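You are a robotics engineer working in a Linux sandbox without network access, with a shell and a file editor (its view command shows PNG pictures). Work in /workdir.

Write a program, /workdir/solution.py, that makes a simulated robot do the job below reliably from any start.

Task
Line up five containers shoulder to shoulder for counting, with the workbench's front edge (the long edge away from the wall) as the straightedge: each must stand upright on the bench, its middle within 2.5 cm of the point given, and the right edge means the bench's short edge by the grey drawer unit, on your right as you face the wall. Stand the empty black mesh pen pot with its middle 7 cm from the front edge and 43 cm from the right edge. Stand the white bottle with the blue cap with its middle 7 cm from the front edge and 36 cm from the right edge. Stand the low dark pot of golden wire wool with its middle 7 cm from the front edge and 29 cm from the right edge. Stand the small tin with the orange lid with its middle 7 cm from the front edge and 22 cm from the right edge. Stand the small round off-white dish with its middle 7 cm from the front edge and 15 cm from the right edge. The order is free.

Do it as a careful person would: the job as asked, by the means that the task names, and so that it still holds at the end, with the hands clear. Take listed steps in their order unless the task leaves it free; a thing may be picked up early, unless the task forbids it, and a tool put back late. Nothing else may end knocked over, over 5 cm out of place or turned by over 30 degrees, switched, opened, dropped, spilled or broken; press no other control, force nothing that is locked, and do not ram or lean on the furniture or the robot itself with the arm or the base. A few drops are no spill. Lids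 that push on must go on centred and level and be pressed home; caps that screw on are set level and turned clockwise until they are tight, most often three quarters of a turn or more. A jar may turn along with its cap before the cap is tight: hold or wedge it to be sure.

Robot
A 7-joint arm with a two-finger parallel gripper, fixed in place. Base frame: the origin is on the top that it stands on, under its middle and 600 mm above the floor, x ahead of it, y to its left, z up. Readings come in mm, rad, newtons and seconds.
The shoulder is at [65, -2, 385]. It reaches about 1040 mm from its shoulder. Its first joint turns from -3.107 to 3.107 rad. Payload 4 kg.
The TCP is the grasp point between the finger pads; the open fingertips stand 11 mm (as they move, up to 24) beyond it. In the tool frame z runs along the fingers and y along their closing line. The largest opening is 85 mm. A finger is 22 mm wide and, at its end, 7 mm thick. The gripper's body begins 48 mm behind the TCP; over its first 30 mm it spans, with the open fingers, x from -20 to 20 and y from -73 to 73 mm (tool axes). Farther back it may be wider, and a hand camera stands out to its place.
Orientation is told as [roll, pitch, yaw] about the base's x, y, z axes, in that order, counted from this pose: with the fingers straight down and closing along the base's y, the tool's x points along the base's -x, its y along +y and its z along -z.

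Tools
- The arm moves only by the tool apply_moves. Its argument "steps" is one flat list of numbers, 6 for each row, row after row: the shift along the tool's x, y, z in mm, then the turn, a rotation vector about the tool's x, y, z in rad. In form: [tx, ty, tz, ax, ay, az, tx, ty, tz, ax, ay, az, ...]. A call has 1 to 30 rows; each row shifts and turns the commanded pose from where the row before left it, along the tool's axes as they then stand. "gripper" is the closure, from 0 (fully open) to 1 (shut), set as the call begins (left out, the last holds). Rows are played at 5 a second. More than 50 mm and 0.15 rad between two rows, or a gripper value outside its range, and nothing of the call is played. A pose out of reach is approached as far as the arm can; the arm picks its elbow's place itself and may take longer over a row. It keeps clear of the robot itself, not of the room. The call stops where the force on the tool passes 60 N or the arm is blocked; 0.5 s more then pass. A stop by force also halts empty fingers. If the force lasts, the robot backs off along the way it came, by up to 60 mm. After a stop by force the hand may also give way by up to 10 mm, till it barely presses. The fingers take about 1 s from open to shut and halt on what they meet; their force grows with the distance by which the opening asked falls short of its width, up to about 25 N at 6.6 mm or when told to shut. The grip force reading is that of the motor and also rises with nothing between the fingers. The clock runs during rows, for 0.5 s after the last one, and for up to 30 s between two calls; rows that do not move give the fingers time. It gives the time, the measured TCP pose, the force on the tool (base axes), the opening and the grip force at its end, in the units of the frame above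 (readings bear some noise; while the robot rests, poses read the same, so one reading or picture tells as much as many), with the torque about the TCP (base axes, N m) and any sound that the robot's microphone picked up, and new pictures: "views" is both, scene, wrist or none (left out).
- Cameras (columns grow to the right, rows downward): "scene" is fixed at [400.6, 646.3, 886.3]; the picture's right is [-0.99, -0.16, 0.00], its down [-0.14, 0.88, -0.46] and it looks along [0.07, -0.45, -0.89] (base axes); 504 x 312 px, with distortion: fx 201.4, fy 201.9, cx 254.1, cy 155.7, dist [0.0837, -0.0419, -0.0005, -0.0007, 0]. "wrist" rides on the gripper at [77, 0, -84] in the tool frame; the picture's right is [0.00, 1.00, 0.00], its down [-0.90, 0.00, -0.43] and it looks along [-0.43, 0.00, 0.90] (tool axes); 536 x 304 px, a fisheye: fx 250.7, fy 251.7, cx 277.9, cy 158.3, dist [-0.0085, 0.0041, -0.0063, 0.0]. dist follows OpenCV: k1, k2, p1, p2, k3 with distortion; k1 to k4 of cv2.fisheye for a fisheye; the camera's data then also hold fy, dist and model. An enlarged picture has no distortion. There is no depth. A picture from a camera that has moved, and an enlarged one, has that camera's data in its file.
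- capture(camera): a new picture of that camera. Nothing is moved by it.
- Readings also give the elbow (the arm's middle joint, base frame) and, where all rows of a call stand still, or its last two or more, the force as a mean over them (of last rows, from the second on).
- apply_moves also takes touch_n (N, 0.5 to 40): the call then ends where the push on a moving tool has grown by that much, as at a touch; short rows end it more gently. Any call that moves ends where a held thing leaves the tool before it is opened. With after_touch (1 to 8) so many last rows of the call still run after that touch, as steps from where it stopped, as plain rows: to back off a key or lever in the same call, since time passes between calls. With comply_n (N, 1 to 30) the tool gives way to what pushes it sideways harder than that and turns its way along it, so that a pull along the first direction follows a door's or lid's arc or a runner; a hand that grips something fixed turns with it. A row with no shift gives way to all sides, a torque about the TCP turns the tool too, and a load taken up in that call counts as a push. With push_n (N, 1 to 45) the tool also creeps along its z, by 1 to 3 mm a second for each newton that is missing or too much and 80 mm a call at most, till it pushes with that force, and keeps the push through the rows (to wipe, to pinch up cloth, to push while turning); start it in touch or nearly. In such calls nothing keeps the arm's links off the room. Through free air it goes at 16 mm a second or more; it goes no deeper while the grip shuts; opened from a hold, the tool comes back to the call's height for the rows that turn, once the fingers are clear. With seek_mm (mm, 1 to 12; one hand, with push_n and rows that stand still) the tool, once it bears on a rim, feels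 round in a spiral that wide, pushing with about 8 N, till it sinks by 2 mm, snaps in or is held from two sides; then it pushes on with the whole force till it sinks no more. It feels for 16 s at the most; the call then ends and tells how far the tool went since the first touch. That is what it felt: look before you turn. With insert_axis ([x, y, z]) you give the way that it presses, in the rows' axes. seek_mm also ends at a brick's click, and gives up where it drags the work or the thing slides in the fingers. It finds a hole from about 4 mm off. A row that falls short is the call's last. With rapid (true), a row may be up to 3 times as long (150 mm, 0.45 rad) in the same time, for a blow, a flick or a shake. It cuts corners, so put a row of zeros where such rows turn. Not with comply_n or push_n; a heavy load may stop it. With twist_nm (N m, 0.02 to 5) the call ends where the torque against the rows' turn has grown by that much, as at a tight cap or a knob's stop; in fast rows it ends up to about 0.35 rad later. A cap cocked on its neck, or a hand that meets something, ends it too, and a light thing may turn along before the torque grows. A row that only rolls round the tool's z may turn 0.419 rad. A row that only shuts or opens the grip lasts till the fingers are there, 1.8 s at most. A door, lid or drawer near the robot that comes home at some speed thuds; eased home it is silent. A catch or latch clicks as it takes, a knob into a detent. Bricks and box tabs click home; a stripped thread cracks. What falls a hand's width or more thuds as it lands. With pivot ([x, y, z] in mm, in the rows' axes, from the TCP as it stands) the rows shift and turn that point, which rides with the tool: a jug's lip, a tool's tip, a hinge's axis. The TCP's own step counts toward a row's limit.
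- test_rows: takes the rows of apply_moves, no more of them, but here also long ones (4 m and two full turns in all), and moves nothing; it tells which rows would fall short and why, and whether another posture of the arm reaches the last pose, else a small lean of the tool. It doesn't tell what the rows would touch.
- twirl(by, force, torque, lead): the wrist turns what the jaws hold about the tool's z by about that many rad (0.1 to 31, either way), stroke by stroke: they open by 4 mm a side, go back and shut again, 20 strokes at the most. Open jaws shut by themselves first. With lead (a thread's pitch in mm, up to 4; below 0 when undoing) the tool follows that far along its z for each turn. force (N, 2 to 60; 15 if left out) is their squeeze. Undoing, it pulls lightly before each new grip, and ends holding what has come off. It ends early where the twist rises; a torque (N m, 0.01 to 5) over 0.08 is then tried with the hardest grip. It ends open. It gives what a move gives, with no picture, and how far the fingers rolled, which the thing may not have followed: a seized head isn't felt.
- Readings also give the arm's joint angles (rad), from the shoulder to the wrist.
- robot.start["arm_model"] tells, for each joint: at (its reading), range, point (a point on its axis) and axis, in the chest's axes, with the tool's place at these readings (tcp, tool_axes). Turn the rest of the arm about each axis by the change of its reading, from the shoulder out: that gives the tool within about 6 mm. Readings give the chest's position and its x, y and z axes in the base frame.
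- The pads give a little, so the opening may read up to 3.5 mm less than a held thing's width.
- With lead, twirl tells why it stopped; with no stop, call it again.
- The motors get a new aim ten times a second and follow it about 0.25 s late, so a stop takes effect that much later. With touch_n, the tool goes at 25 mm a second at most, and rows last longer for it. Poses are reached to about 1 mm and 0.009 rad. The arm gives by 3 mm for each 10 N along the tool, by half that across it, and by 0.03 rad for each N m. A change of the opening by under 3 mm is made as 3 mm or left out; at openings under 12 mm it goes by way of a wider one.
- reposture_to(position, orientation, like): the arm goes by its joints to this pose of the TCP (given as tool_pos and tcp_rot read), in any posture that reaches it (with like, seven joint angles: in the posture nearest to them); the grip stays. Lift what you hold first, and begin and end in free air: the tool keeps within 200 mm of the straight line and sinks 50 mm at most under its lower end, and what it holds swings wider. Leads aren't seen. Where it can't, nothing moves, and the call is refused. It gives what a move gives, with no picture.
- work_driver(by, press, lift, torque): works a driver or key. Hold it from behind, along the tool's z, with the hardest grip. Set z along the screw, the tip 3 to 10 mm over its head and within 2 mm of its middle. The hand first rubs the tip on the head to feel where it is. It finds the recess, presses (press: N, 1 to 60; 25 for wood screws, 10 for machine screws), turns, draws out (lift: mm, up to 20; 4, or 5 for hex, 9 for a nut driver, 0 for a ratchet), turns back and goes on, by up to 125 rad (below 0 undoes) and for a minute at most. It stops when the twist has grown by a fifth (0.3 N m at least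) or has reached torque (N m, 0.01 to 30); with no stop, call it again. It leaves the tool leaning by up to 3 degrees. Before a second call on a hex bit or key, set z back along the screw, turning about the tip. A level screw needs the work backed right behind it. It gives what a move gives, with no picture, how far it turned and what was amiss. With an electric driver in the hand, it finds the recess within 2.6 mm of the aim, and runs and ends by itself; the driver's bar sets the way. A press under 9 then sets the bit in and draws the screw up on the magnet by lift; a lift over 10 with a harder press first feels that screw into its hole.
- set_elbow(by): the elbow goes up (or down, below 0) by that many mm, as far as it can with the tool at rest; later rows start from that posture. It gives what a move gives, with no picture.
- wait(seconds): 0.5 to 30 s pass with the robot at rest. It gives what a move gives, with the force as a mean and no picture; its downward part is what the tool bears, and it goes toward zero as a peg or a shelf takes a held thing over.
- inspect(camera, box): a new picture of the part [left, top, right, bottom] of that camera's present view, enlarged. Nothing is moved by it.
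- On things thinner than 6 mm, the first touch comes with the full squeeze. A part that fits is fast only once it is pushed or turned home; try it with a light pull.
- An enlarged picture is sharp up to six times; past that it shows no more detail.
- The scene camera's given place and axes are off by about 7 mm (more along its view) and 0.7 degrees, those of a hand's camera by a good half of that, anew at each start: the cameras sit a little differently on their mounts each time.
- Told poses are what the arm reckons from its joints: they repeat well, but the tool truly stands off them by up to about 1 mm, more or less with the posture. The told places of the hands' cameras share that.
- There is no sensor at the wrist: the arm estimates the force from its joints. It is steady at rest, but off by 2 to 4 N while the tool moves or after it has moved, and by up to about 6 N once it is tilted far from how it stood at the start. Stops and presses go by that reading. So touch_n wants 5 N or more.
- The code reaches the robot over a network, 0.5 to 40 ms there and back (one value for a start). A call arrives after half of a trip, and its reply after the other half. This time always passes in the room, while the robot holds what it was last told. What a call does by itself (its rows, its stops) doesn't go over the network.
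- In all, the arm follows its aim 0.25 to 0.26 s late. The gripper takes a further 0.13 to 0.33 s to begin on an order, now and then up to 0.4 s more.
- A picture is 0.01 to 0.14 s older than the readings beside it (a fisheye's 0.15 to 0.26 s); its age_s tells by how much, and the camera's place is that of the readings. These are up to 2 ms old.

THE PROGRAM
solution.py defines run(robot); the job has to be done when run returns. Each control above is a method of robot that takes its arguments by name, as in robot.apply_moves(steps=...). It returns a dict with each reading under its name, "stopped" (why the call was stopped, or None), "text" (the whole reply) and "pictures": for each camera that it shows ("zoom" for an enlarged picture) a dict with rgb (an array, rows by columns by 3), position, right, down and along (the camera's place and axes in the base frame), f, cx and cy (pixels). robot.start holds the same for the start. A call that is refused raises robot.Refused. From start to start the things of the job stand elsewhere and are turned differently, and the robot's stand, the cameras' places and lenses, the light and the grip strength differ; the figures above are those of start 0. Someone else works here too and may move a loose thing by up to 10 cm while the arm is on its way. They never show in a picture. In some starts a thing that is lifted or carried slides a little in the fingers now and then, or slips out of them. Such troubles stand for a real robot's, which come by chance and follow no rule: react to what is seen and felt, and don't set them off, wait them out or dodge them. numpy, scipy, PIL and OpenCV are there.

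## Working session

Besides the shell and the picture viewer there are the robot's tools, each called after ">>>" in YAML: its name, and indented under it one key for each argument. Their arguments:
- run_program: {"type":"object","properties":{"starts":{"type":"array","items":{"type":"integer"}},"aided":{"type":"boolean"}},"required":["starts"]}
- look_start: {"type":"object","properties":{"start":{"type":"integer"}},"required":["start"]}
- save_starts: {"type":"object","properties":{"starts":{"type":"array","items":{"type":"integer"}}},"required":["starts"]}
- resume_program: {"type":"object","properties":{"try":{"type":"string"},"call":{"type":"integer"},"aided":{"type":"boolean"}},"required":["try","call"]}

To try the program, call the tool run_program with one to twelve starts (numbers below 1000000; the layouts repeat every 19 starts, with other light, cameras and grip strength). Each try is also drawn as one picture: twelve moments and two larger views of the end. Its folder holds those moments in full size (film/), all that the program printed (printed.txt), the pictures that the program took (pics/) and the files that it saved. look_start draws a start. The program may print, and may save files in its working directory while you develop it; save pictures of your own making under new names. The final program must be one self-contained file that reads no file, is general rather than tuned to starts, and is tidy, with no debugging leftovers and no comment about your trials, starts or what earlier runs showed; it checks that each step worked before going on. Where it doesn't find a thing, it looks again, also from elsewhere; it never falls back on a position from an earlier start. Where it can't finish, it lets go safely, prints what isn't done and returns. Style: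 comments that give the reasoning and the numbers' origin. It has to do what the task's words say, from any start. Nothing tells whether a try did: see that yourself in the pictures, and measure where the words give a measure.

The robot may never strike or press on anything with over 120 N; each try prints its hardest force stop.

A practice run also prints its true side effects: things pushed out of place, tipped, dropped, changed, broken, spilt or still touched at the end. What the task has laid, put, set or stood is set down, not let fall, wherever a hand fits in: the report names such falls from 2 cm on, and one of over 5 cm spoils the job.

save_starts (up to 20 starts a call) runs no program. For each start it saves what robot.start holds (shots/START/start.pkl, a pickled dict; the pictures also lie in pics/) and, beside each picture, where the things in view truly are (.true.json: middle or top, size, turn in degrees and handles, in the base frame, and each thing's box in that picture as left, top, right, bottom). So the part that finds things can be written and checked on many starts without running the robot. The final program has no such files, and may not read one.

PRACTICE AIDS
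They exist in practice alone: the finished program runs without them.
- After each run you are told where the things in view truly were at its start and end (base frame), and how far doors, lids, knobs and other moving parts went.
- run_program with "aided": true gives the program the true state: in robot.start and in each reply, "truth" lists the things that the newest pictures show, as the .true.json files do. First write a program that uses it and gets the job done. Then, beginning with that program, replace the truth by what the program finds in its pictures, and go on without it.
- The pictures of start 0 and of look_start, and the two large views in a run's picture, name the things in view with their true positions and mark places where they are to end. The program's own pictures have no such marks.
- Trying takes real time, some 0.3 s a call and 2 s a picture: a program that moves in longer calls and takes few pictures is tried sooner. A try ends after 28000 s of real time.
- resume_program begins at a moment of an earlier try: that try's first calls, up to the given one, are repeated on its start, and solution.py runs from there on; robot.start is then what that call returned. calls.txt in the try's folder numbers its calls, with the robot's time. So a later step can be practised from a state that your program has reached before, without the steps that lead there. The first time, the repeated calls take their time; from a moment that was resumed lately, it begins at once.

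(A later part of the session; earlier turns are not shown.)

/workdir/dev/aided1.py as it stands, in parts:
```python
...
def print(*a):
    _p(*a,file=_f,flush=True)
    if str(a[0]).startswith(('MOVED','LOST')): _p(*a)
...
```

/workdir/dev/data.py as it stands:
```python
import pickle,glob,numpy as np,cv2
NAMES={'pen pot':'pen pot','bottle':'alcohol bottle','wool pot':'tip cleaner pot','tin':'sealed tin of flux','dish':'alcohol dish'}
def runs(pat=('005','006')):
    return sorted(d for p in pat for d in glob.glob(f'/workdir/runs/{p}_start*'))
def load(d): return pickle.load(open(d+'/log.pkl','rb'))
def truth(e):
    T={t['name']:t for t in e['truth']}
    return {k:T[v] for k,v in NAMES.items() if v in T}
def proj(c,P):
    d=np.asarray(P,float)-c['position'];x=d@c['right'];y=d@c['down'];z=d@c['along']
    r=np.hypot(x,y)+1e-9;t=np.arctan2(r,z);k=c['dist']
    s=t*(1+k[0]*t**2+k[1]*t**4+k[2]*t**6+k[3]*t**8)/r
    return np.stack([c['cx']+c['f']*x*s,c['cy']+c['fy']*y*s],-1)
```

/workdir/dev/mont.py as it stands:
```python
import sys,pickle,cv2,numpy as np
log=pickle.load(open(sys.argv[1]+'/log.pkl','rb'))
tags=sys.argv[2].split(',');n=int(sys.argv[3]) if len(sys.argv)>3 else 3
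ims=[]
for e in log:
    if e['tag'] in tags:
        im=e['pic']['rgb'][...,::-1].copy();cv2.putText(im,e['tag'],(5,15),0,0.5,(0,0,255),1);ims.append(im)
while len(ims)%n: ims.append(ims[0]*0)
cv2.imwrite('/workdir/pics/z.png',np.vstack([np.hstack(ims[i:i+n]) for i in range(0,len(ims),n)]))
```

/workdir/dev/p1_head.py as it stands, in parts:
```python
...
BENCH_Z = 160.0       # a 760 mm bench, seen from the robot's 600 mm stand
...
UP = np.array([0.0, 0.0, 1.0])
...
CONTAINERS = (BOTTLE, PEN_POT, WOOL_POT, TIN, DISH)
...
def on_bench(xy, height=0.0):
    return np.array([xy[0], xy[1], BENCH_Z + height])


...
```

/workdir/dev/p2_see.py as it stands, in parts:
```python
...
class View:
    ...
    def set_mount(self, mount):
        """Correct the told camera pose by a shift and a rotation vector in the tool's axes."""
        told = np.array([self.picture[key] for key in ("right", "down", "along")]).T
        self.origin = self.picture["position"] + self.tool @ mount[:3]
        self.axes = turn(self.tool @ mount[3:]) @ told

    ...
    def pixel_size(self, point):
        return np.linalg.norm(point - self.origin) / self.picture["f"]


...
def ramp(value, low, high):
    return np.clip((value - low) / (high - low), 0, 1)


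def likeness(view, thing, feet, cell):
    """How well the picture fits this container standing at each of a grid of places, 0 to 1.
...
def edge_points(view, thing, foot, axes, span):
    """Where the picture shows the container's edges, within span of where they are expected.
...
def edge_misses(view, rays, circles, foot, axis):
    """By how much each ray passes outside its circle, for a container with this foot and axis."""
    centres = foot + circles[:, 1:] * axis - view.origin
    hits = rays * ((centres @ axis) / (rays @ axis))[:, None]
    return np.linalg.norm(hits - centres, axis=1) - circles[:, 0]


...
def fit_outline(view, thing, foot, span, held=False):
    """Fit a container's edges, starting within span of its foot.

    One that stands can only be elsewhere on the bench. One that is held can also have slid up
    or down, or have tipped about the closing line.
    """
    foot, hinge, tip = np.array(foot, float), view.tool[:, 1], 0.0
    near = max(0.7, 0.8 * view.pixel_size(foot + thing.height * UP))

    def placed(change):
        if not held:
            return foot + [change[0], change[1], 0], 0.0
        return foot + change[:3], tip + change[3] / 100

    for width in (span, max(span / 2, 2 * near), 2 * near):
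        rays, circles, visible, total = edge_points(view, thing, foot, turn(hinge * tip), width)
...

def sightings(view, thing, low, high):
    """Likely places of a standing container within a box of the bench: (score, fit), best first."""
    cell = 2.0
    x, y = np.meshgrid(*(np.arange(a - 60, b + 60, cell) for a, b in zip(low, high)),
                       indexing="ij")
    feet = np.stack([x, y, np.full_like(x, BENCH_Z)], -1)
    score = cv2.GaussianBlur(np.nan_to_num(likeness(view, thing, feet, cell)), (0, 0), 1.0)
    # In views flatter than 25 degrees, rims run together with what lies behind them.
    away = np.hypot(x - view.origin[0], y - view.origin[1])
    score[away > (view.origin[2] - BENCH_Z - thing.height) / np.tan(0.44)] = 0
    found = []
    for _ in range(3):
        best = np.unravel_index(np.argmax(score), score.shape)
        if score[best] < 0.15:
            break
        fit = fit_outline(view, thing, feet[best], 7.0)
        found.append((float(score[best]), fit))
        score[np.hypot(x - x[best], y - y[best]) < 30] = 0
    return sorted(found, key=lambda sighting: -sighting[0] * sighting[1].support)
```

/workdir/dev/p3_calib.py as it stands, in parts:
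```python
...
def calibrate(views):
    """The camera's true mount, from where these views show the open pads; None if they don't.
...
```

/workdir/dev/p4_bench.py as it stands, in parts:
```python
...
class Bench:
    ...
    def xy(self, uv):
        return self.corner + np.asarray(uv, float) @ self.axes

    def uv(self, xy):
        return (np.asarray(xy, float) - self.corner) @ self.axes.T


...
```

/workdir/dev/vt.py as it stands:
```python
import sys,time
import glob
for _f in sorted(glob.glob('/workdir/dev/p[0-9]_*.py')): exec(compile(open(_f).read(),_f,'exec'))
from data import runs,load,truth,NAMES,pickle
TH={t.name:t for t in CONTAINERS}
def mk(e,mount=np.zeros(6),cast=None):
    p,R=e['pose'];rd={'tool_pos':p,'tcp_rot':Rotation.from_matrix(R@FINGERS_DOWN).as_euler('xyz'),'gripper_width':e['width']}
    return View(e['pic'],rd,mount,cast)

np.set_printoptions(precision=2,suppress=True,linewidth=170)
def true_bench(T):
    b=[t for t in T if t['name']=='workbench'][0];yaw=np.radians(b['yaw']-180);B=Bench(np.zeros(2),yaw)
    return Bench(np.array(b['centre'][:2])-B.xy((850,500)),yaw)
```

>>> run_program:
  starts: [5,7,8,9,12,16]
  aided: true

```text
start 5: the program ran to its end; ended at 23 s after 16 calls; force stops 0; side effects: none; picture: runs/007_start5/film.png
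truly, at the start (base frame, mm): pen pot middle [820.0, 390.0, 209.0], turned 180.0 degrees; workbench middle [1100.0, 70.0, -220.0], turned 180.0 degrees; alcohol bottle middle [497.0, 309.0, 215.0], turned -175.0 degrees; tip cleaner pot middle [650.0, 370.0, 175.0], turned 180.0 degrees; sealed tin of flux middle [888.0, 134.0, 179.0], turned 89.0 degrees; alcohol dish middle [816.0, -10.0, 173.0], turned -16.0 degrees; lid middle [497.0, 309.0, 266.0], turned -175.0 degrees; soldering iron middle [415.0, 115.0, 194.0], turned -90.0 degrees; iron cord middle [329.0, 101.0, 166.0]; iron rest middle [415.0, 105.0, 182.0], turned -90.0 degrees; tube of solder wire middle [495.0, 192.0, 169.0], turned -90.0 degrees
truly, at the end (base frame, mm): pen pot middle [820.0, 390.0, 209.0], turned 180.0 degrees; workbench middle [1100.0, 70.0, -220.0], turned 180.0 degrees; alcohol bottle middle [497.0, 309.0, 215.0], turned -175.0 degrees; tip cleaner pot middle [650.0, 370.0, 175.0], turned 180.0 degrees; sealed tin of flux middle [888.0, 134.0, 179.0], turned 89.0 degrees; alcohol dish middle [816.0, -10.0, 173.0], turned -16.0 degrees; lid middle [497.0, 309.0, 266.0], turned -175.0 degrees; tube of solder wire middle [495.0, 192.0, 169.0], turned -90.0 degrees; soldering iron middle [415.0, 115.0, 194.0], turned -90.0 degrees; tweezers leaf middle [536.0, 204.0, 165.0], turned to -0.0 degrees (shut 0.0, open 4.0); tweezers middle [541.0, 195.0, 165.0], turned -90.0 degrees; brass wool middle [650.0, 370.0, 178.0], turned 180.0 degrees; iron rest middle [415.0, 105.0, 182.0], turned -90.0 degrees; iron cord middle [329.0, 101.0, 166.0]; magnetic post middle [632.0, 220.0, 173.0], turned 180.0 degrees; magnetic post middle [620.0, 167.0, 173.0], turned 180.0 degrees
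truly, parts that move: tweezers leaf turns from 0 (shut) to 4 (open) degrees: -0 at the start, -0 to -0 on the way, -0 at the end; fan rotor turns from 0 (shut) to 360 (open) degrees: -0 at the start, -0 to -0 on the way, -0 at the end; fan switch turns from -12 (shut) to 12 (open) degrees: -12 at the start, -12 to -12 on the way, -12 at the end

start 7: the program ran to its end; ended at 26 s after 16 calls; force stops 0; side effects: none; picture: runs/007_start7/film.png
truly, at the start (base frame, mm): pen pot middle [926.0, -355.0, 209.0], turned -47.0 degrees; workbench middle [863.0, -693.0, -220.0], turned 135.0 degrees; alcohol bottle middle [660.0, 103.0, 215.0], turned -57.0 degrees; tip cleaner pot middle [757.0, -163.0, 175.0], turned 135.0 degrees; sealed tin of flux middle [722.0, -350.0, 179.0], turned 138.0 degrees; alcohol dish middle [753.0, -530.0, 173.0], turned -136.0 degrees; soldering iron middle [410.0, -177.0, 194.0], turned -135.0 degrees; lid middle [660.0, 103.0, 266.0], turned -57.0 degrees; iron cord middle [339.0, -126.0, 166.0]; iron rest middle [403.0, -184.0, 182.0], turned -135.0 degrees; tube of solder wire middle [521.0, -179.0, 169.0], turned -135.0 degrees; tweezers leaf middle [558.0, -199.0, 165.0], turned to -0.0 degrees (shut 0.0, open 4.0); tweezers middle [556.0, -209.0, 165.0], turned -135.0 degrees; magnetic post middle [592.0, -285.0, 173.0], turned 135.0 degrees
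truly, at the end (base frame, mm): pen pot middle [926.0, -355.0, 209.0], turned -47.0 degrees; workbench middle [863.0, -693.0, -220.0], turned 135.0 degrees; alcohol bottle middle [660.0, 103.0, 215.0], turned -57.0 degrees; tip cleaner pot middle [757.0, -163.0, 175.0], turned 135.0 degrees; sealed tin of flux middle [722.0, -350.0, 179.0], turned 138.0 degrees; alcohol dish middle [753.0, -530.0, 173.0], turned -136.0 degrees; lid middle [660.0, 103.0, 266.0], turned -57.0 degrees; tube of solder wire middle [521.0, -179.0, 169.0], turned -135.0 degrees; soldering iron middle [410.0, -177.0, 194.0], turned -135.0 degrees; tweezers leaf middle [558.0, -199.0, 165.0], turned to -0.0 degrees (shut 0.0, open 4.0); tweezers middle [556.0, -209.0, 165.0], turned -135.0 degrees; brass wool middle [757.0, -163.0, 178.0], turned 135.0 degrees; iron rest middle [403.0, -184.0, 182.0], turned -135.0 degrees; iron cord middle [339.0, -126.0, 166.0]; magnetic post middle [638.0, -256.0, 173.0], turned 135.0 degrees; magnetic post middle [592.0, -285.0, 173.0], turned 135.0 degrees
truly, parts that move: tweezers leaf turns from 0 (shut) to 4 (open) degrees: -0 at the start, -0 to -0 on the way, -0 at the end; fan rotor turns from 0 (shut) to 360 (open) degrees: -0 at the start, -0 to -0 on the way, -0 at the end; fan switch turns from -12 (shut) to 12 (open) degrees: -12 at the start, -12 to -12 on the way, -12 at the end; station power switch turns from -12 (shut) to 12 (open) degrees: -12 at the start, -12 to -12 on the way, -12 at the end

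start 8: the program ran to its end; ended at 25 s after 16 calls; force stops 0; side effects: none; picture: runs/007_start8/film.png
truly, at the start (base frame, mm): pen pot middle [801.0, 460.0, 209.0], turned -1.0 degrees; workbench middle [1100.0, 170.0, -220.0], turned 180.0 degrees; alcohol bottle middle [501.0, 598.0, 215.0], turned 85.0 degrees; tip cleaner pot middle [650.0, 470.0, 175.0], turned 180.0 degrees; sealed tin of flux middle [767.0, 293.0, 179.0], turned 169.0 degrees; alcohol dish middle [848.0, 130.0, 173.0], turned 174.0 degrees; soldering iron middle [415.0, 215.0, 194.0], turned -90.0 degrees; iron cord middle [329.0, 201.0, 166.0]; iron rest middle [415.0, 205.0, 182.0], turned -90.0 degrees; tube of solder wire middle [495.0, 292.0, 169.0], turned -90.0 degrees; tweezers leaf middle [536.0, 304.0, 165.0], turned to -0.0 degrees (shut 0.0, open 4.0); tweezers middle [541.0, 295.0, 165.0], turned -90.0 degrees; lid middle [501.0, 598.0, 266.0], turned 85.0 degrees; magnetic post middle [620.0, 267.0, 173.0], turned 180.0 degrees; magnetic post middle [632.0, 320.0, 173.0], turned 180.0 degrees; steel holder plate middle [650.0, 290.0, 162.0], turned 180.0 degrees
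truly, at the end (base frame, mm): pen pot middle [801.0, 460.0, 209.0], turned -1.0 degrees; workbench middle [1100.0, 170.0, -220.0], turned 180.0 degrees; alcohol bottle middle [501.0, 598.0, 215.0], turned 85.0 degrees; tip cleaner pot middle [650.0, 470.0, 175.0], turned 180.0 degrees; sealed tin of flux middle [767.0, 293.0, 179.0], turned 169.0 degrees; alcohol dish middle [848.0, 130.0, 173.0], turned 174.0 degrees; lid middle [501.0, 598.0, 266.0], turned 85.0 degrees; tube of solder wire middle [495.0, 292.0, 169.0], turned -90.0 degrees; soldering iron middle [415.0, 215.0, 194.0], turned -90.0 degrees; tweezers leaf middle [536.0, 304.0, 165.0], turned to -0.0 degrees (shut 0.0, open 4.0); tweezers middle [541.0, 295.0, 165.0], turned -90.0 degrees; brass wool middle [650.0, 470.0, 178.0], turned 180.0 degrees; iron rest middle [415.0, 205.0, 182.0], turned -90.0 degrees; iron cord middle [329.0, 201.0, 166.0]; magnetic post middle [632.0, 320.0, 173.0], turned 180.0 degrees; magnetic post middle [620.0, 267.0, 173.0], turned 180.0 degrees
truly, parts that move: tweezers leaf turns from 0 (shut) to 4 (open) degrees: -0 at the start, -0 to -0 on the way, -0 at the end; fan rotor turns from 0 (shut) to 360 (open) degrees: -0 at the start, -0 to -0 on the way, -0 at the end; heat dial turns from -60 (shut) to 60 (open) degrees: -60 at the start, -60 to -60 on the way, -60 at the end; station power switch turns from -12 (shut) to 12 (open) degrees: -12 at the start, -12 to -12 on the way, -12 at the end; fan switch turns from -12 (shut) to 12 (open) degrees: -12 at the start, -12 to -12 on the way, -12 at the end

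start 9: the program ran to its end; ended at 23 s after 16 calls; force stops 0; side effects: none; picture: runs/007_start9/film.png
truly, at the start (base frame, mm): pen pot middle [853.0, 429.0, 209.0], turned -172.0 degrees; workbench middle [1100.0, 120.0, -220.0], turned 180.0 degrees; alcohol bottle middle [403.0, 472.0, 215.0], turned 3.0 degrees; tip cleaner pot middle [650.0, 420.0, 175.0], turned 180.0 degrees; sealed tin of flux middle [828.0, 274.0, 179.0], turned 74.0 degrees; alcohol dish middle [800.0, 177.0, 173.0], turned 1.0 degrees; lid middle [403.0, 472.0, 266.0], turned 3.0 degrees; soldering iron middle [415.0, 165.0, 194.0], turned -90.0 degrees; iron cord middle [329.0, 151.0, 166.0]; tube of solder wire middle [495.0, 242.0, 169.0], turned -90.0 degrees; iron rest middle [415.0, 155.0, 182.0], turned -90.0 degrees
truly, at the end (base frame, mm): pen pot middle [853.0, 429.0, 209.0], turned -172.0 degrees; workbench middle [1100.0, 120.0, -220.0], turned 180.0 degrees; alcohol bottle middle [403.0, 472.0, 215.0], turned 3.0 degrees; tip cleaner pot middle [650.0, 420.0, 175.0], turned 180.0 degrees; sealed tin of flux middle [828.0, 274.0, 179.0], turned 74.0 degrees; alcohol dish middle [800.0, 177.0, 173.0], turned 1.0 degrees; lid middle [403.0, 472.0, 266.0], turned 3.0 degrees; tube of solder wire middle [495.0, 242.0, 169.0], turned -90.0 degrees; soldering iron middle [415.0, 165.0, 194.0], turned -90.0 degrees; tweezers leaf middle [536.0, 254.0, 165.0], turned to -0.0 degrees (shut 0.0, open 4.0); tweezers middle [541.0, 245.0, 165.0], turned -90.0 degrees; brass wool middle [650.0, 420.0, 178.0], turned 180.0 degrees; iron rest middle [415.0, 155.0, 182.0], turned -90.0 degrees; magnetic post middle [632.0, 270.0, 173.0], turned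 180.0 degrees; iron cord middle [329.0, 151.0, 166.0]; magnetic post middle [620.0, 217.0, 173.0], turned 180.0 degrees
truly, parts that move: fan rotor turns from 0 (shut) to 360 (open) degrees: -0 at the start, -0 to -0 on the way, -0 at the end; heat dial turns from -60 (shut) to 60 (open) degrees: -60 at the start, -60 to -60 on the way, -60 at the end; station power switch turns from -12 (shut) to 12 (open) degrees: -12 at the start, -12 to -12 on the way, -12 at the end; tweezers leaf turns from 0 (shut) to 4 (open) degrees: -0 at the start, -0 to -0 on the way, -0 at the end; fan switch turns from -12 (shut) to 12 (open) degrees: -12 at the start, -12 to -12 on the way, -12 at the end

start 12: the program ran to its end; ended at 22 s after 16 calls; force stops 0; side effects: none; picture: runs/007_start12/film.png
truly, at the start (base frame, mm): pen pot middle [820.0, 440.0, 209.0], turned 180.0 degrees; workbench middle [1100.0, 120.0, -220.0], turned 180.0 degrees; alcohol bottle middle [433.0, 396.0, 215.0], turned 72.0 degrees; tip cleaner pot middle [650.0, 420.0, 175.0], turned 180.0 degrees; sealed tin of flux middle [943.0, 318.0, 179.0], turned -82.0 degrees; alcohol dish middle [792.0, 85.0, 173.0], turned 98.0 degrees; lid middle [433.0, 396.0, 266.0], turned 72.0 degrees; iron cord middle [329.0, 151.0, 166.0]; soldering iron middle [415.0, 165.0, 194.0], turned -90.0 degrees
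truly, at the end (base frame, mm): pen pot middle [820.0, 440.0, 209.0], turned 180.0 degrees; workbench middle [1100.0, 120.0, -220.0], turned 180.0 degrees; alcohol bottle middle [433.0, 396.0, 215.0], turned 72.0 degrees; tip cleaner pot middle [650.0, 420.0, 175.0], turned 180.0 degrees; sealed tin of flux middle [943.0, 318.0, 179.0], turned -82.0 degrees; alcohol dish middle [792.0, 85.0, 173.0], turned 98.0 degrees; lid middle [433.0, 396.0, 266.0], turned 72.0 degrees; tube of solder wire middle [495.0, 242.0, 169.0], turned -90.0 degrees; soldering iron middle [415.0, 165.0, 194.0], turned -90.0 degrees; tweezers leaf middle [536.0, 254.0, 165.0], turned to -0.0 degrees (shut 0.0, open 4.0); tweezers middle [541.0, 245.0, 165.0], turned -90.0 degrees; brass wool middle [650.0, 420.0, 178.0], turned 180.0 degrees; iron rest middle [415.0, 155.0, 182.0], turned -90.0 degrees; magnetic post middle [632.0, 270.0, 173.0], turned 180.0 degrees; iron cord middle [329.0, 151.0, 166.0]; magnetic post middle [620.0, 217.0, 173.0], turned 180.0 degrees
truly, parts that move: fan rotor turns from 0 (shut) to 360 (open) degrees: -0 at the start, -0 to -0 on the way, -0 at the end; heat dial turns from -60 (shut) to 60 (open) degrees: -60 at the start, -60 to -60 on the way, -60 at the end; station power switch turns from -12 (shut) to 12 (open) degrees: -12 at the start, -12 to -12 on the way, -12 at the end; tweezers leaf turns from 0 (shut) to 4 (open) degrees: -0 at the start, -0 to -0 on the way, -0 at the end; fan switch turns from -12 (shut) to 12 (open) degrees: -12 at the start, -12 to -12 on the way, -12 at the end

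start 16: the program ran to its end; ended at 25 s after 16 calls; force stops 0; side effects: none; picture: runs/007_start16/film.png
truly, at the start (base frame, mm): pen pot middle [750.0, 394.0, 209.0], turned -88.0 degrees; workbench middle [1100.0, 120.0, -220.0], turned 180.0 degrees; alcohol bottle middle [542.0, 363.0, 215.0], turned 94.0 degrees; tip cleaner pot middle [650.0, 420.0, 175.0], turned 180.0 degrees; sealed tin of flux middle [851.0, 347.0, 179.0], turned 180.0 degrees; alcohol dish middle [784.0, 211.0, 173.0], turned -162.0 degrees; soldering iron middle [415.0, 165.0, 194.0], turned -90.0 degrees; lid middle [542.0, 363.0, 266.0], turned 94.0 degrees; iron rest middle [415.0, 155.0, 182.0], turned -90.0 degrees; tube of solder wire middle [495.0, 242.0, 169.0], turned -90.0 degrees; iron cord middle [329.0, 151.0, 166.0]; tweezers leaf middle [536.0, 254.0, 165.0], turned to -0.0 degrees (shut 0.0, open 4.0); tweezers middle [541.0, 245.0, 165.0], turned -90.0 degrees; magnetic post middle [620.0, 217.0, 173.0], turned 180.0 degrees; magnetic post middle [632.0, 270.0, 173.0], turned 180.0 degrees; steel holder plate middle [650.0, 240.0, 162.0], turned 180.0 degrees
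truly, at the end (base frame, mm): pen pot middle [750.0, 394.0, 209.0], turned -88.0 degrees; workbench middle [1100.0, 120.0, -220.0], turned 180.0 degrees; alcohol bottle middle [542.0, 363.0, 215.0], turned 94.0 degrees; tip cleaner pot middle [650.0, 420.0, 175.0], turned 180.0 degrees; sealed tin of flux middle [851.0, 347.0, 179.0], turned 180.0 degrees; alcohol dish middle [784.0, 211.0, 173.0], turned -162.0 degrees; lid middle [542.0, 363.0, 266.0], turned 94.0 degrees; tube of solder wire middle [495.0, 242.0, 169.0], turned -90.0 degrees; soldering iron middle [415.0, 165.0, 194.0], turned -90.0 degrees; tweezers leaf middle [536.0, 254.0, 165.0], turned to -0.0 degrees (shut 0.0, open 4.0); tweezers middle [541.0, 245.0, 165.0], turned -90.0 degrees; brass wool middle [650.0, 420.0, 178.0], turned 180.0 degrees; iron rest middle [415.0, 155.0, 182.0], turned -90.0 degrees; magnetic post middle [632.0, 270.0, 173.0], turned 180.0 degrees; iron cord middle [329.0, 151.0, 166.0]; magnetic post middle [620.0, 217.0, 173.0], turned 180.0 degrees
truly, parts that move: tweezers leaf turns from 0 (shut) to 4 (open) degrees: -0 at the start, -0 to -0 on the way, -0 at the end; fan rotor turns from 0 (shut) to 360 (open) degrees: -0 at the start, -0 to -0 on the way, -0 at the end; heat dial turns from -60 (shut) to 60 (open) degrees: -60 at the start, -60 to -60 on the way, -60 at the end; station power switch turns from -12 (shut) to 12 (open) degrees: -12 at the start, -12 to -12 on the way, -12 at the end; fan switch turns from -12 (shut) to 12 (open) degrees: -12 at the start, -12 to -12 on the way, -12 at the end
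```

```bash
cd /workdir/dev; cat > t3.py <<'EOF'
from vt import *
import collections
good=collections.defaultdict(list);bad=collections.defaultdict(list);miss=collections.defaultdict(list)
for d in runs(('005','006','007')):
    log=load(d);sv=[e for e in log if e['tag']=='survey'];cast=mk(sv[0]).cast
    vs=[mk(e,cast=cast) for e in sv];m=calibrate(vs)
    for v in vs: v.set_mount(m)
    tb=true_bench(sv[0]['truth']);T={}
    for e in sv: T.update(truth(e))
    box=tb.xy([(0,0),(950,0),(0,850),(950,850)])
    for th in CONTAINERS:
        c=np.array(T[th.name]['centre'][:2]);G=[];B=[]
        for i,v in enumerate(vs):
            for s,f in sightings(v,th,box.min(0),box.max(0)):
                er=np.linalg.norm(f.foot[:2]-c)
                (G if er<12 else B).append((s,f.support,f.visible,er,i,*tb.uv(f.foot[:2])))
        good[th.name].append((d[-11:],np.array(G)));bad[th.name].append((d[-11:],np.array(B)))
pickle.dump((good,bad),open('sight.pkl','wb'))
for n in good:
    print(n)
    for (d,G),(_,B) in zip(good[n],bad[n]):
        gs=' '.join(f'{g[0]:.2f}/{g[1]:.2f}({g[3]:.0f})' for g in sorted(G,key=lambda g:-g[0]*g[1])[:3])
        bs=' '.join(f'{g[0]:.2f}/{g[1]:.2f}@{g[5]:.0f},{g[6]:.0f}' for g in sorted(B,key=lambda g:-g[0]*g[1])[:1])
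        print('  ',d,len(G),gs,' | ',bs)
EOF
time python t3.py; cd ..; python dev/mont.py runs/007_start16 survey 3
```

```text
bottle
   /005_start0 2 0.99/1.00(2) 0.98/0.75(1)  |  0.57/0.29@804,469
   /005_start4 3 0.99/0.97(7) 0.99/0.97(4) 0.98/0.72(1)  |  0.69/0.33@721,515
   /006_start1 1 0.98/0.51(2)  |  0.58/0.39@812,459
   006_start10 3 0.99/1.00(2) 0.98/1.00(3) 0.95/1.00(2)  |  0.62/0.33@724,449
   006_start11 3 0.99/1.00(6) 0.99/1.00(0) 0.99/0.90(1)  |  0.59/0.32@806,458
   006_start13 3 0.96/1.00(3) 0.92/1.00(1) 0.93/0.94(1)  |  0.63/0.33@720,451
   006_start14 3 0.99/0.56(1) 0.99/0.51(2) 0.99/0.51(0)  |  0.61/0.29@677,552
   006_start15 2 0.99/0.65(1) 0.98/0.57(5)  |  0.49/0.40@100,831
   006_start17 3 0.99/0.72(2) 0.99/0.64(0) 0.99/0.51(3)  |  0.64/0.42@723,516
   006_start18 1 0.98/0.46(7)  |  0.66/0.55@184,836
   /006_start2 2 0.99/0.53(4) 0.99/0.44(5)  |  0.60/0.33@684,557
   /006_start3 3 0.99/0.51(3) 0.98/0.51(4) 0.99/0.50(3)  |  0.71/0.25@711,516
   /006_start6 3 0.99/0.62(2) 0.99/0.47(3) 0.99/0.46(2)  |  0.81/0.59@184,837
   /006_start7 3 0.98/0.86(1) 0.99/0.57(4) 0.99/0.50(4)  |  0.64/0.30@138,352
   007_start12 2 0.99/0.58(2) 0.99/0.51(4)  |  0.60/0.32@674,558
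   007_start16 4 1.00/0.90(3) 0.99/0.50(3) 0.98/0.46(4)  |  0.60/0.35@670,556
   /007_start5 3 0.99/0.50(1) 0.98/0.50(2) 0.97/0.50(2)  |  0.57/0.31@671,462
   /007_start7 3 0.85/0.97(1) 0.99/0.56(3) 0.99/0.54(3)  |  0.65/0.27@139,352
   /007_start8 4 0.96/0.97(6) 0.99/0.91(1) 0.93/0.85(3)  |  0.84/0.46@104,750
   /007_start9 2 0.98/0.86(1) 0.99/0.75(1)  |  0.62/0.42@186,835
pen pot
   /005_start0 4 0.76/0.65(2) 0.70/0.66(7) 0.43/0.58(6)  |  0.25/0.28@415,738
   /005_start4 2 0.78/0.83(2) 0.40/0.55(2)  |  0.68/0.56@518,220
   /006_start1 4 0.69/0.72(1) 0.69/0.68(0) 0.58/0.67(9)  |  0.25/0.26@433,756
   006_start10 4 0.87/0.89(6) 0.80/0.77(2) 0.75/0.76(7)  |  0.36/0.27@431,756
   006_start11 4 0.83/0.83(4) 0.79/0.72(1) 0.68/0.62(10)  |  0.34/0.27@426,753
   006_start13 4 0.80/0.79(2) 0.76/0.78(3) 0.74/0.79(3)  |  0.24/0.33@402,738
   006_start14 4 0.67/0.57(5) 0.60/0.63(8) 0.63/0.58(2)  |  0.31/0.19@375,339
   006_start15 3 0.68/0.61(4) 0.46/0.62(5) 0.35/0.52(8)  |  0.57/0.56@532,216
   006_start17 4 0.76/0.76(1) 0.68/0.78(5) 0.78/0.69(2)  |  0.25/0.31@417,741
   006_start18 4 0.54/0.74(4) 0.56/0.70(4) 0.45/0.64(11)  |  0.24/0.16@377,345
   /006_start2 4 0.66/0.62(6) 0.66/0.59(4) 0.58/0.66(9)  |  0.27/0.30@418,740
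   /006_start3 4 0.63/0.74(1) 0.56/0.78(7) 0.64/0.65(3)  |  0.22/0.27@416,740
   /006_start6 4 0.73/0.83(4) 0.71/0.74(1) 0.64/0.77(7)  |  0.28/0.17@401,395
   /006_start7 4 0.77/0.81(1) 0.70/0.81(9) 0.69/0.58(6)  |  0.30/0.31@411,742
   007_start12 5 0.80/0.83(5) 0.73/0.89(2) 0.82/0.74(6)  |  0.28/0.22@367,743
   007_start16 6 0.73/0.64(4) 0.57/0.77(2) 0.74/0.56(1)  |  0.22/0.26@407,740
   /007_start5 5 0.71/0.70(2) 0.67/0.72(3) 0.56/0.79(1)  |  0.24/0.28@432,759
   /007_start7 4 0.71/0.94(2) 0.85/0.75(1) 0.77/0.61(2)  |  0.27/0.36@411,741
   /007_start8 5 0.85/0.70(2) 0.70/0.81(3) 0.87/0.60(5)  |  0.25/0.20@372,798
   /007_start9 5 0.90/0.87(2) 0.80/0.88(1) 0.89/0.78(1)  |  0.26/0.23@411,741
wool pot
   /005_start0 3 0.99/0.97(5) 0.98/0.97(1) 0.97/0.86(1)  |  0.53/0.48@452,793
   /005_start4 3 0.99/1.00(10) 0.98/1.00(2) 0.97/0.90(3)  |  0.63/0.45@457,790
   /006_start1 3 0.96/1.00(7) 0.98/0.63(1) 0.97/0.61(1)  |  0.32/0.32@433,797
   006_start10 3 0.98/0.96(3) 0.97/0.89(4) 0.99/0.88(1)  |  0.54/0.38@460,817
   006_start11 3 0.99/1.00(7) 0.98/0.90(3) 0.98/0.84(3)  |  0.59/0.44@450,817
   006_start13 3 0.99/0.94(2) 0.98/0.78(2) 0.97/0.72(3)  |  0.50/0.41@438,790
   006_start14 3 0.97/0.88(2) 0.98/0.85(5) 0.97/0.75(2)  |  0.44/0.38@447,788
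   006_start15 3 0.99/0.89(10) 0.97/0.81(2) 0.97/0.69(5)  |  0.47/0.39@477,819
   006_start17 3 0.98/0.92(4) 0.98/0.89(2) 0.97/0.61(1)  |  0.52/0.34@445,790
   006_start18 3 0.95/0.63(9) 0.94/0.51(2) 0.95/0.43(4)  |  0.34/0.23@447,790
   /006_start2 3 0.96/0.75(2) 0.96/0.65(3) 0.98/0.64(6)  |  0.43/0.47@443,793
   /006_start3 3 0.93/0.60(3) 0.97/0.56(4) 0.96/0.56(4)  |  0.38/0.31@445,789
   /006_start6 3 0.99/0.89(5) 0.96/0.64(3) 0.98/0.62(2)  |  0.41/0.23@440,771
   /006_start7 3 0.97/0.97(7) 0.96/0.75(2) 0.98/0.58(4)  |  0.50/0.33@482,880
   007_start12 5 0.98/0.94(3) 0.98/0.85(3) 0.98/0.81(4)  |  0.64/0.32@444,793
   007_start16 5 0.97/0.69(3) 0.89/0.68(0) 0.96/0.62(4)  |  0.32/0.53@602,265
   /007_start5 5 0.99/0.93(2) 0.99/0.60(4) 0.95/0.58(1)  |  0.53/0.35@443,792
   /007_start7 5 0.96/0.91(4) 0.91/0.81(2) 0.97/0.67(4)  |  0.60/0.29@450,800
   /007_start8 6 0.99/1.00(3) 0.98/1.00(6) 0.97/0.90(2)  |  0.58/0.30@402,795
   /007_start9 5 0.98/0.99(1) 0.99/0.93(1) 0.98/0.92(2)  |  0.68/0.32@445,796
tin
   /005_start0 2 0.99/1.00(6) 0.94/0.90(3)  |  0.97/0.62@576,673
   /005_start4 3 0.99/1.00(2) 0.99/0.90(3) 0.97/0.54(3)  |  0.90/1.00@709,264
   /006_start1 2 0.99/0.92(10) 0.98/0.56(3)  |  0.97/0.57@578,671
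   006_start10 3 0.99/1.00(2) 0.99/1.00(5) 0.99/0.65(3)  |  0.96/0.56@575,669
   006_start11 4 0.98/1.00(10) 0.94/1.00(1) 0.99/0.75(2)  |  0.94/0.51@570,669
   006_start13 4 1.00/0.93(2) 0.97/0.68(2) 0.98/0.58(7)  |  0.83/0.49@666,664
   006_start14 4 0.99/1.00(5) 0.94/1.00(8) 0.99/0.67(5)  |  0.91/0.59@576,672
   006_start15 3 0.99/1.00(4) 0.96/1.00(9) 0.96/0.62(3)  |  0.97/1.00@720,383
   006_start17 3 0.99/1.00(1) 0.99/1.00(4) 0.93/0.58(4)  |  0.98/0.60@577,675
   006_start18 3 0.98/0.69(12) 0.99/0.62(4) 0.98/0.51(2)  |  0.98/0.62@577,677
   /006_start2 4 0.99/1.00(3) 0.98/1.00(9) 0.99/0.84(4)  |  0.98/0.67@578,674
   /006_start3 2 0.98/0.75(6) 0.98/0.60(5)  |  0.93/0.61@667,662
   /006_start6 3 0.99/0.96(1) 0.98/0.88(5) 0.99/0.56(1)  |  0.97/0.54@666,685
   /006_start7 3 0.98/0.65(7) 0.98/0.62(0) 0.98/0.62(5)  |  0.97/0.31@670,691
   007_start12 5 0.88/0.93(3) 0.98/0.71(2) 0.98/0.69(5)  |  0.94/0.56@577,676
   007_start16 6 0.91/0.66(4) 0.98/0.57(4) 0.99/0.54(2)  |  0.59/0.94@398,208
   /007_start5 5 0.99/0.91(1) 0.99/0.58(1) 0.99/0.54(2)  |  0.97/0.53@577,672
   /007_start7 6 0.99/0.93(2) 0.98/0.75(2) 0.98/0.69(2)  |  0.97/0.42@548,650
   /007_start8 6 0.99/1.00(1) 0.99/0.96(2) 0.99/0.92(2)  |  0.97/0.43@576,677
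   /007_start9 6 0.99/1.00(1) 0.99/0.90(2) 0.99/0.69(1)  |  0.98/0.45@653,692
dish
   /005_start0 3 1.00/0.74(7) 1.00/0.67(4) 1.00/0.60(10)  |  0.64/0.56@545,267
   /005_start4 2 1.00/1.00(2) 1.00/0.88(2)  |  0.99/0.62@613,562
   /006_start1 2 0.95/1.00(1) 1.00/0.53(3)  |  1.00/0.75@633,505
   006_start10 3 0.99/1.00(2) 1.00/0.88(2) 0.94/0.76(7)  |  1.00/0.53@547,421
   006_start11 2 0.99/1.00(1) 1.00/0.89(9)  |  0.97/0.60@586,585
   006_start13 2 1.00/0.93(1) 0.99/0.74(5)  |  0.68/0.49@447,505
   006_start14 3 0.99/0.86(7) 1.00/0.74(5) 1.00/0.71(11)  |  0.81/0.57@449,501
   006_start15 2 0.96/0.99(8) 1.00/0.79(3)  |  1.00/0.54@616,528
   006_start17 4 0.99/0.90(3) 1.00/0.78(3) 0.99/0.69(8)  |  1.00/0.60@674,362
   006_start18 2 0.85/0.90(2) 1.00/0.22(8)  |  1.00/0.57@641,587
   /006_start2 3 0.98/1.00(5) 0.99/0.74(12) 1.00/0.64(7)  |  1.00/0.47@564,495
   /006_start3 4 0.94/0.99(2) 0.98/0.83(6) 1.00/0.81(6)  |  1.00/0.40@707,335
   /006_start6 3 0.99/0.93(1) 1.00/0.79(2) 0.99/0.71(7)  |  1.00/0.40@598,521
   /006_start7 4 1.00/0.88(4) 1.00/0.75(6) 1.00/0.74(0)  |  1.00/0.56@628,430
   007_start12 5 1.00/1.00(1) 1.00/0.94(1) 0.99/0.92(2)  |  1.00/0.46@522,506
   007_start16 4 0.93/1.00(1) 0.98/0.76(2) 1.00/0.65(5)  |  0.67/0.53@446,500
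   /007_start5 3 1.00/1.00(1) 0.99/0.90(3) 1.00/0.79(3)  |  1.00/0.59@536,553
   /007_start7 5 1.00/1.00(1) 0.99/0.89(1) 1.00/0.83(1)  |  1.00/0.47@617,450
   /007_start8 4 1.00/1.00(1) 1.00/0.96(1) 1.00/0.93(2)  |  0.95/0.42@574,549
   /007_start9 4 0.99/0.94(2) 0.99/0.94(1) 1.00/0.82(2)  |  1.00/0.54@518,426/workdir/dev/p2_see.py:122: RuntimeWarning: invalid value encountered in divide
  doubled = np.nan_to_num(slope ** 2 / (np.abs(slope) ** 2 + 0.006 ** 2))

real	1m17.457s
user	1m14.586s
sys	0m3.822s
```

View /workdir/pics/z.png

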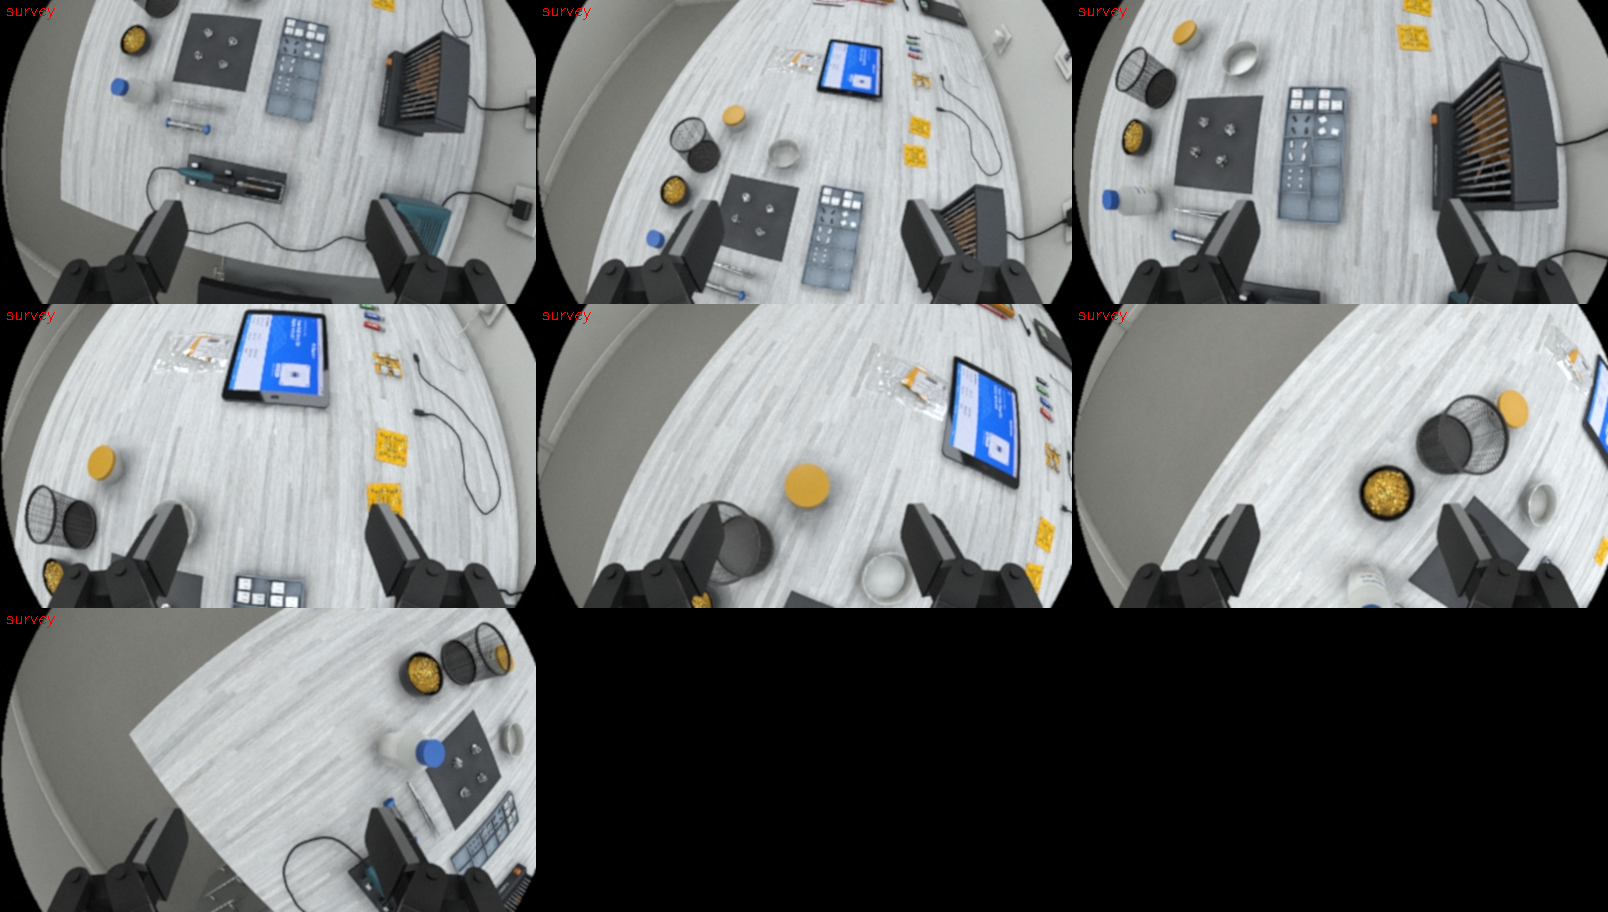

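```bash
cd /workdir/dev; cat > t4.py <<'EOF'
from vt import *
import collections
for d in runs(('006','007'))[::2]:
    log=load(d);sv=[e for e in log if e['tag']=='survey'];cast=mk(sv[0]).cast
    vs=[mk(e,cast=cast) for e in sv];m=calibrate(vs)
    for v in vs: v.set_mount(m)
    T={}
    for e in sv: T.update(truth(e))
    out=d[-11:]
    for th in CONTAINERS:
        c=np.array(T[th.name]['centre'][:2]);R=[]
        for v in vs:
            foot=on_bench(c)
            if np.hypot(*(c-v.origin[:2]))>1.3*(v.origin[2]-160-th.height): continue
            f=fit_outline(v,th,foot,8)
            if f.visible<.9: continue
            rays,cir,_,_=edge_points(v,th,f.foot,np.eye(3),4)
            ms=edge_misses(v,rays,cir,f.foot,UP);px=v.pixel_size(foot+th.height*UP)
            R.append([np.mean(ms)/px,np.std(ms)/px,f.support])
        out+=f' | {th.name[:4]} {np.mean(R,0) if R else None}'
    print(out)
EOF
python t4.py
```

```text
/006_start1 | bott [-0.71  0.52  0.51] | pen  [0.48 0.55 0.68] | wool [-0.65  0.51  0.62] | tin [-0.53  0.38  0.74] | dish [0.16 0.43 0.67]
006_start11 | bott [-0.3   0.23  0.96] | pen  [0.5  0.53 0.66] | wool [-0.45  0.36  0.87] | tin [-0.48  0.29  0.81] | dish [0.21 0.26 0.94]
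006_start14 | bott [-0.91  0.74  0.49] | pen  [0.59 0.56 0.57] | wool [-0.48  0.37  0.81] | tin [-0.5   0.32  0.78] | dish [0.47 0.4  0.77]
006_start17 | bott [-0.62  0.45  0.62] | pen  [0.43 0.42 0.72] | wool [-0.44  0.42  0.81] | tin [-0.39  0.15  0.99] | dish [0.3  0.41 0.8 ]
/006_start2 | bott [-0.78  0.75  0.47] | pen  [0.54 0.48 0.63] | wool [-0.58  0.42  0.69] | tin [-0.45  0.26  0.85] | dish [0.04 0.44 0.71]
/006_start6 | bott [-0.74  0.86  0.53] | pen  [0.35 0.44 0.71] | wool [-0.47  0.48  0.71] | tin [-0.6   0.43  0.7 ] | dish [0.19 0.44 0.82]
007_start12 | bott [-0.68  0.54  0.55] | pen  [0.46 0.69 0.62] | wool [-0.42  0.42  0.8 ] | tin [-0.64  0.52  0.67] | dish [0.19 0.29 0.96]
/007_start5 | bott [-0.82  0.66  0.51] | pen  [0.64 0.61 0.56] | wool [-0.6   0.52  0.58] | tin [-0.73  0.66  0.54] | dish [0.21 0.29 0.95]
/007_start8 | bott [-0.58  0.4   0.61] | pen  [0.57 0.67 0.63] | wool [-0.4   0.3   0.88] | tin [-0.65  0.5   0.72] | dish [0.34 0.29 0.93]
```

```bash
cd /workdir/dev; python - <<'EOF'
s=open('p2_see.py').read()
a=s.index('def sightings')
s=s[:a]+'''def search(views, thing, corners):
    """Where a container stands in the box about these corners: (merit, xy), best first.

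    A flat look-alike seems to be at another place from each side, so the views are averaged.
    The best places then have to show the container's outline in the view that is nearest.
    """
    cell = 2.0
    x, y = np.meshgrid(*(np.arange(a - 50, b + 50, cell)
                         for a, b in zip(np.min(corners, 0), np.max(corners, 0))), indexing="ij")
    feet = np.stack([x, y, np.full_like(x, BENCH_Z)], -1)
    total, weights = 0, []
    for view in views:
        score = likeness(view, thing, feet, cell)
        # In views flatter than 25 degrees, rims run together with what lies behind them.
        slope = (view.origin[2] - BENCH_Z - thing.height) / (
            np.hypot(x - view.origin[0], y - view.origin[1]) + 1)
        weights.append(np.isfinite(score) * ramp(slope, np.tan(0.44), 1.2))
        # Views disagree by up to 4 mm.
        total = total + weights[-1] * ndimage.maximum_filter(np.nan_to_num(score), 5)
    score = cv2.GaussianBlur(total / np.maximum(np.sum(weights, axis=0), 0.1), (0, 0), 1.5)
    found = []
    for _ in range(3):
        best = np.unravel_index(np.argmax(score), score.shape)
        if score[best] < 0.25:
            break
        fits = [(fit_outline(view, thing, feet[best], 8.0), view.pixel_size(feet[best]))
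                for view, weight in zip(views, weights) if weight[best] > 0]
        if fits:
            fit, _ = max(fits, key=lambda pair: pair[0].support * pair[0].visible / pair[1])
            found.append((score[best] * fit.support, fit.foot[:2]))
        score[np.hypot(x - x[best], y - y[best]) < 35] = 0
    return sorted(found, key=lambda place: -place[0])


'''
s=s.replace("near = max(0.7, 0.8 * view.pixel_size(foot + thing.height * UP))","near = max(0.9, 1.3 * view.pixel_size(foot + thing.height * UP))  # blur shifts edges too")
s=s.replace("    doubled = np.nan_to_num(slope ** 2 / (np.abs(slope) ** 2 + 0.006 ** 2))","    slope = np.nan_to_num(slope)\n    doubled = slope ** 2 / (np.abs(slope) ** 2 + 0.006 ** 2)")
open('p2_see.py','w').write(s)
EOF
cat > t3.py <<'EOF'
from vt import *
for d in runs(('005','006','007')):
    log=load(d);sv=[e for e in log if e['tag']=='survey'];cast=mk(sv[0]).cast
    vs=[mk(e,cast=cast) for e in sv];m=calibrate(vs)
    for v in vs: v.set_mount(m)
    tb=true_bench(sv[0]['truth']);T={}
    for e in sv: T.update(truth(e))
    box=tb.xy([(0,0),(950,0),(0,850),(950,850)]);out=d[-11:]
    for th in CONTAINERS:
        c=np.array(T[th.name]['centre'][:2]);F=search(vs,th,box)
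        out+=f' | {th.name[:4]} '+' '.join(f'{s:.2f}({np.linalg.norm(p-c):3.0f})' for s,p in F[:2]).ljust(19)
    print(out)
EOF
time python t3.py
```

```text
/005_start0 | bott 1.00(  1) 0.11(337) | pen  0.68(  2) 0.13(514) | wool 0.91(  1) 0.31(591) | tin 0.99(  6) 0.57(296) | dish 0.92(  6) 0.40(667)
/005_start4 | bott 1.00(  1) 0.21(675) | pen  0.60(  2) 0.08(534) | wool 0.89(  2) 0.34(591) | tin 0.93(  2) 0.64(421) | dish 0.99(  2) 0.35(549)
/006_start1 | bott 0.97(  0) 0.19(650) | pen  0.52(  1) 0.12(590) | wool 0.82(  1) 0.16(599) | tin 0.98( 10) 0.59(321) | dish 0.99(  1) 0.35(561)
006_start10 | bott 0.99(  2) 0.23(811) | pen  0.74(  2) 0.17(618) | wool 0.93(  4) 0.32(618) | tin 0.99(  2) 0.51(363) | dish 0.98(  2) 0.44(461)
006_start11 | bott 1.00(  1) 0.21(800) | pen  0.65(  1) 0.17(539) | wool 0.85(  3) 0.28(617) | tin 0.96(  2) 0.59(364) | dish 0.96(  1) 0.45(533)
006_start13 | bott 0.95(  1) 0.21(804) | pen  0.76(  3) 0.11(583) | wool 0.84(  2) 0.30(593) | tin 0.91(  4) 0.45(393) | dish 0.98(  1) 0.35(513)
006_start14 | bott 0.65(  3) 0.11(273) | pen  0.53(  4) 0.10(548) | wool 0.94(  2) 0.25(591) | tin 0.98(  5) 0.54(403) | dish 0.94(  7) 0.46(676)
006_start15 | bott 0.95(  5) 0.22(712) | pen  0.44(  4) 0.13(542) | wool 0.84(  5) 0.27(622) | tin 0.91(  9) 0.52(314) | dish 0.99(  8) 0.28(564)
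006_start17 | bott 0.92(  2) 0.20(499) | pen  0.65(  3) 0.14(581) | wool 0.99(  4) 0.28(592) | tin 1.00(  1) 0.56(126) | dish 0.86(  3) 0.45(713)
006_start18 | bott 0.51(  6) 0.42(650) | pen  0.40(  3) 0.05(631) | wool 0.70(  2) 0.12(592) | tin 0.98( 11) 0.51(348) | dish 0.94(  2) 0.36(668)
/006_start2 | bott 0.53(  3) 0.13(275) | pen  0.55(  3) 0.13(570) | wool 0.92(  3) 0.21(596) | tin 1.00(  3) 0.55(386) | dish 1.00(  5) 0.37(527)
/006_start3 | bott 0.64(  4) 0.18(545) | pen  0.56(  3) 0.11(584) | wool 0.97(  2) 0.17(591) | tin 0.99(  5) 0.57(293) | dish 0.99(  6) 0.35(601)
/006_start6 | bott 0.78(  2) 0.68(697) | pen  0.64(  0) 0.08(657) | wool 0.99(  5) 0.18(571) | tin 0.99(  4) 0.61(359) | dish 1.00(  1) 0.43(580)
/006_start7 | bott 0.99(  1) 0.38(272) | pen  0.49(  1) 0.17(577) | wool 0.80(  2) 0.24(665) | tin 0.98(  0) 0.51(371) | dish 0.96(  4) 0.41(419)
007_start12 | bott 0.80(  2) 0.12(798) | pen  0.62(  1) 0.08(582) | wool 0.99(  1) 0.26(594) | tin 1.00(  1) 0.56(394) | dish 0.98(  1) 0.43(496)
007_start16 | bott 0.96(  3) 0.13(205) | pen  0.40(  2) 0.09(526) | wool 0.96(  0) 0.22(595) | tin 0.99(  1) 0.49(402) | dish 0.92(  1) 0.39(505)
/007_start5 | bott 0.88(  1) 0.21(572) | pen  0.54(  1) 0.12(579) | wool 0.87(  1) 0.16(594) | tin 0.94(  1) 0.47(246) | dish 0.93(  1) 0.27(506)
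/007_start7 | bott 0.96(  1) 0.23(271) | pen  0.80(  1) 0.08(605) | wool 0.99(  2) 0.22(602) | tin 1.00(  2) 0.29(329) | dish 0.92(  1) 0.40(419)
/007_start8 | bott 0.95(  1) 0.48(693) | pen  0.62(  0) 0.08(551) | wool 0.99(  2) 0.16(591) | tin 1.00(  1) 0.55(307) | dish 1.00(  1) 0.46(550)
/007_start9 | bott 1.00(  1) 0.42(688) | pen  0.90(  1) 0.11(583) | wool 0.99(  1) 0.27(598) | tin 1.00(  1) 0.55(330) | dish 0.98(  1) 0.41(541)
real	1m10.381s
user	1m7.664s
sys	0m3.760s
```

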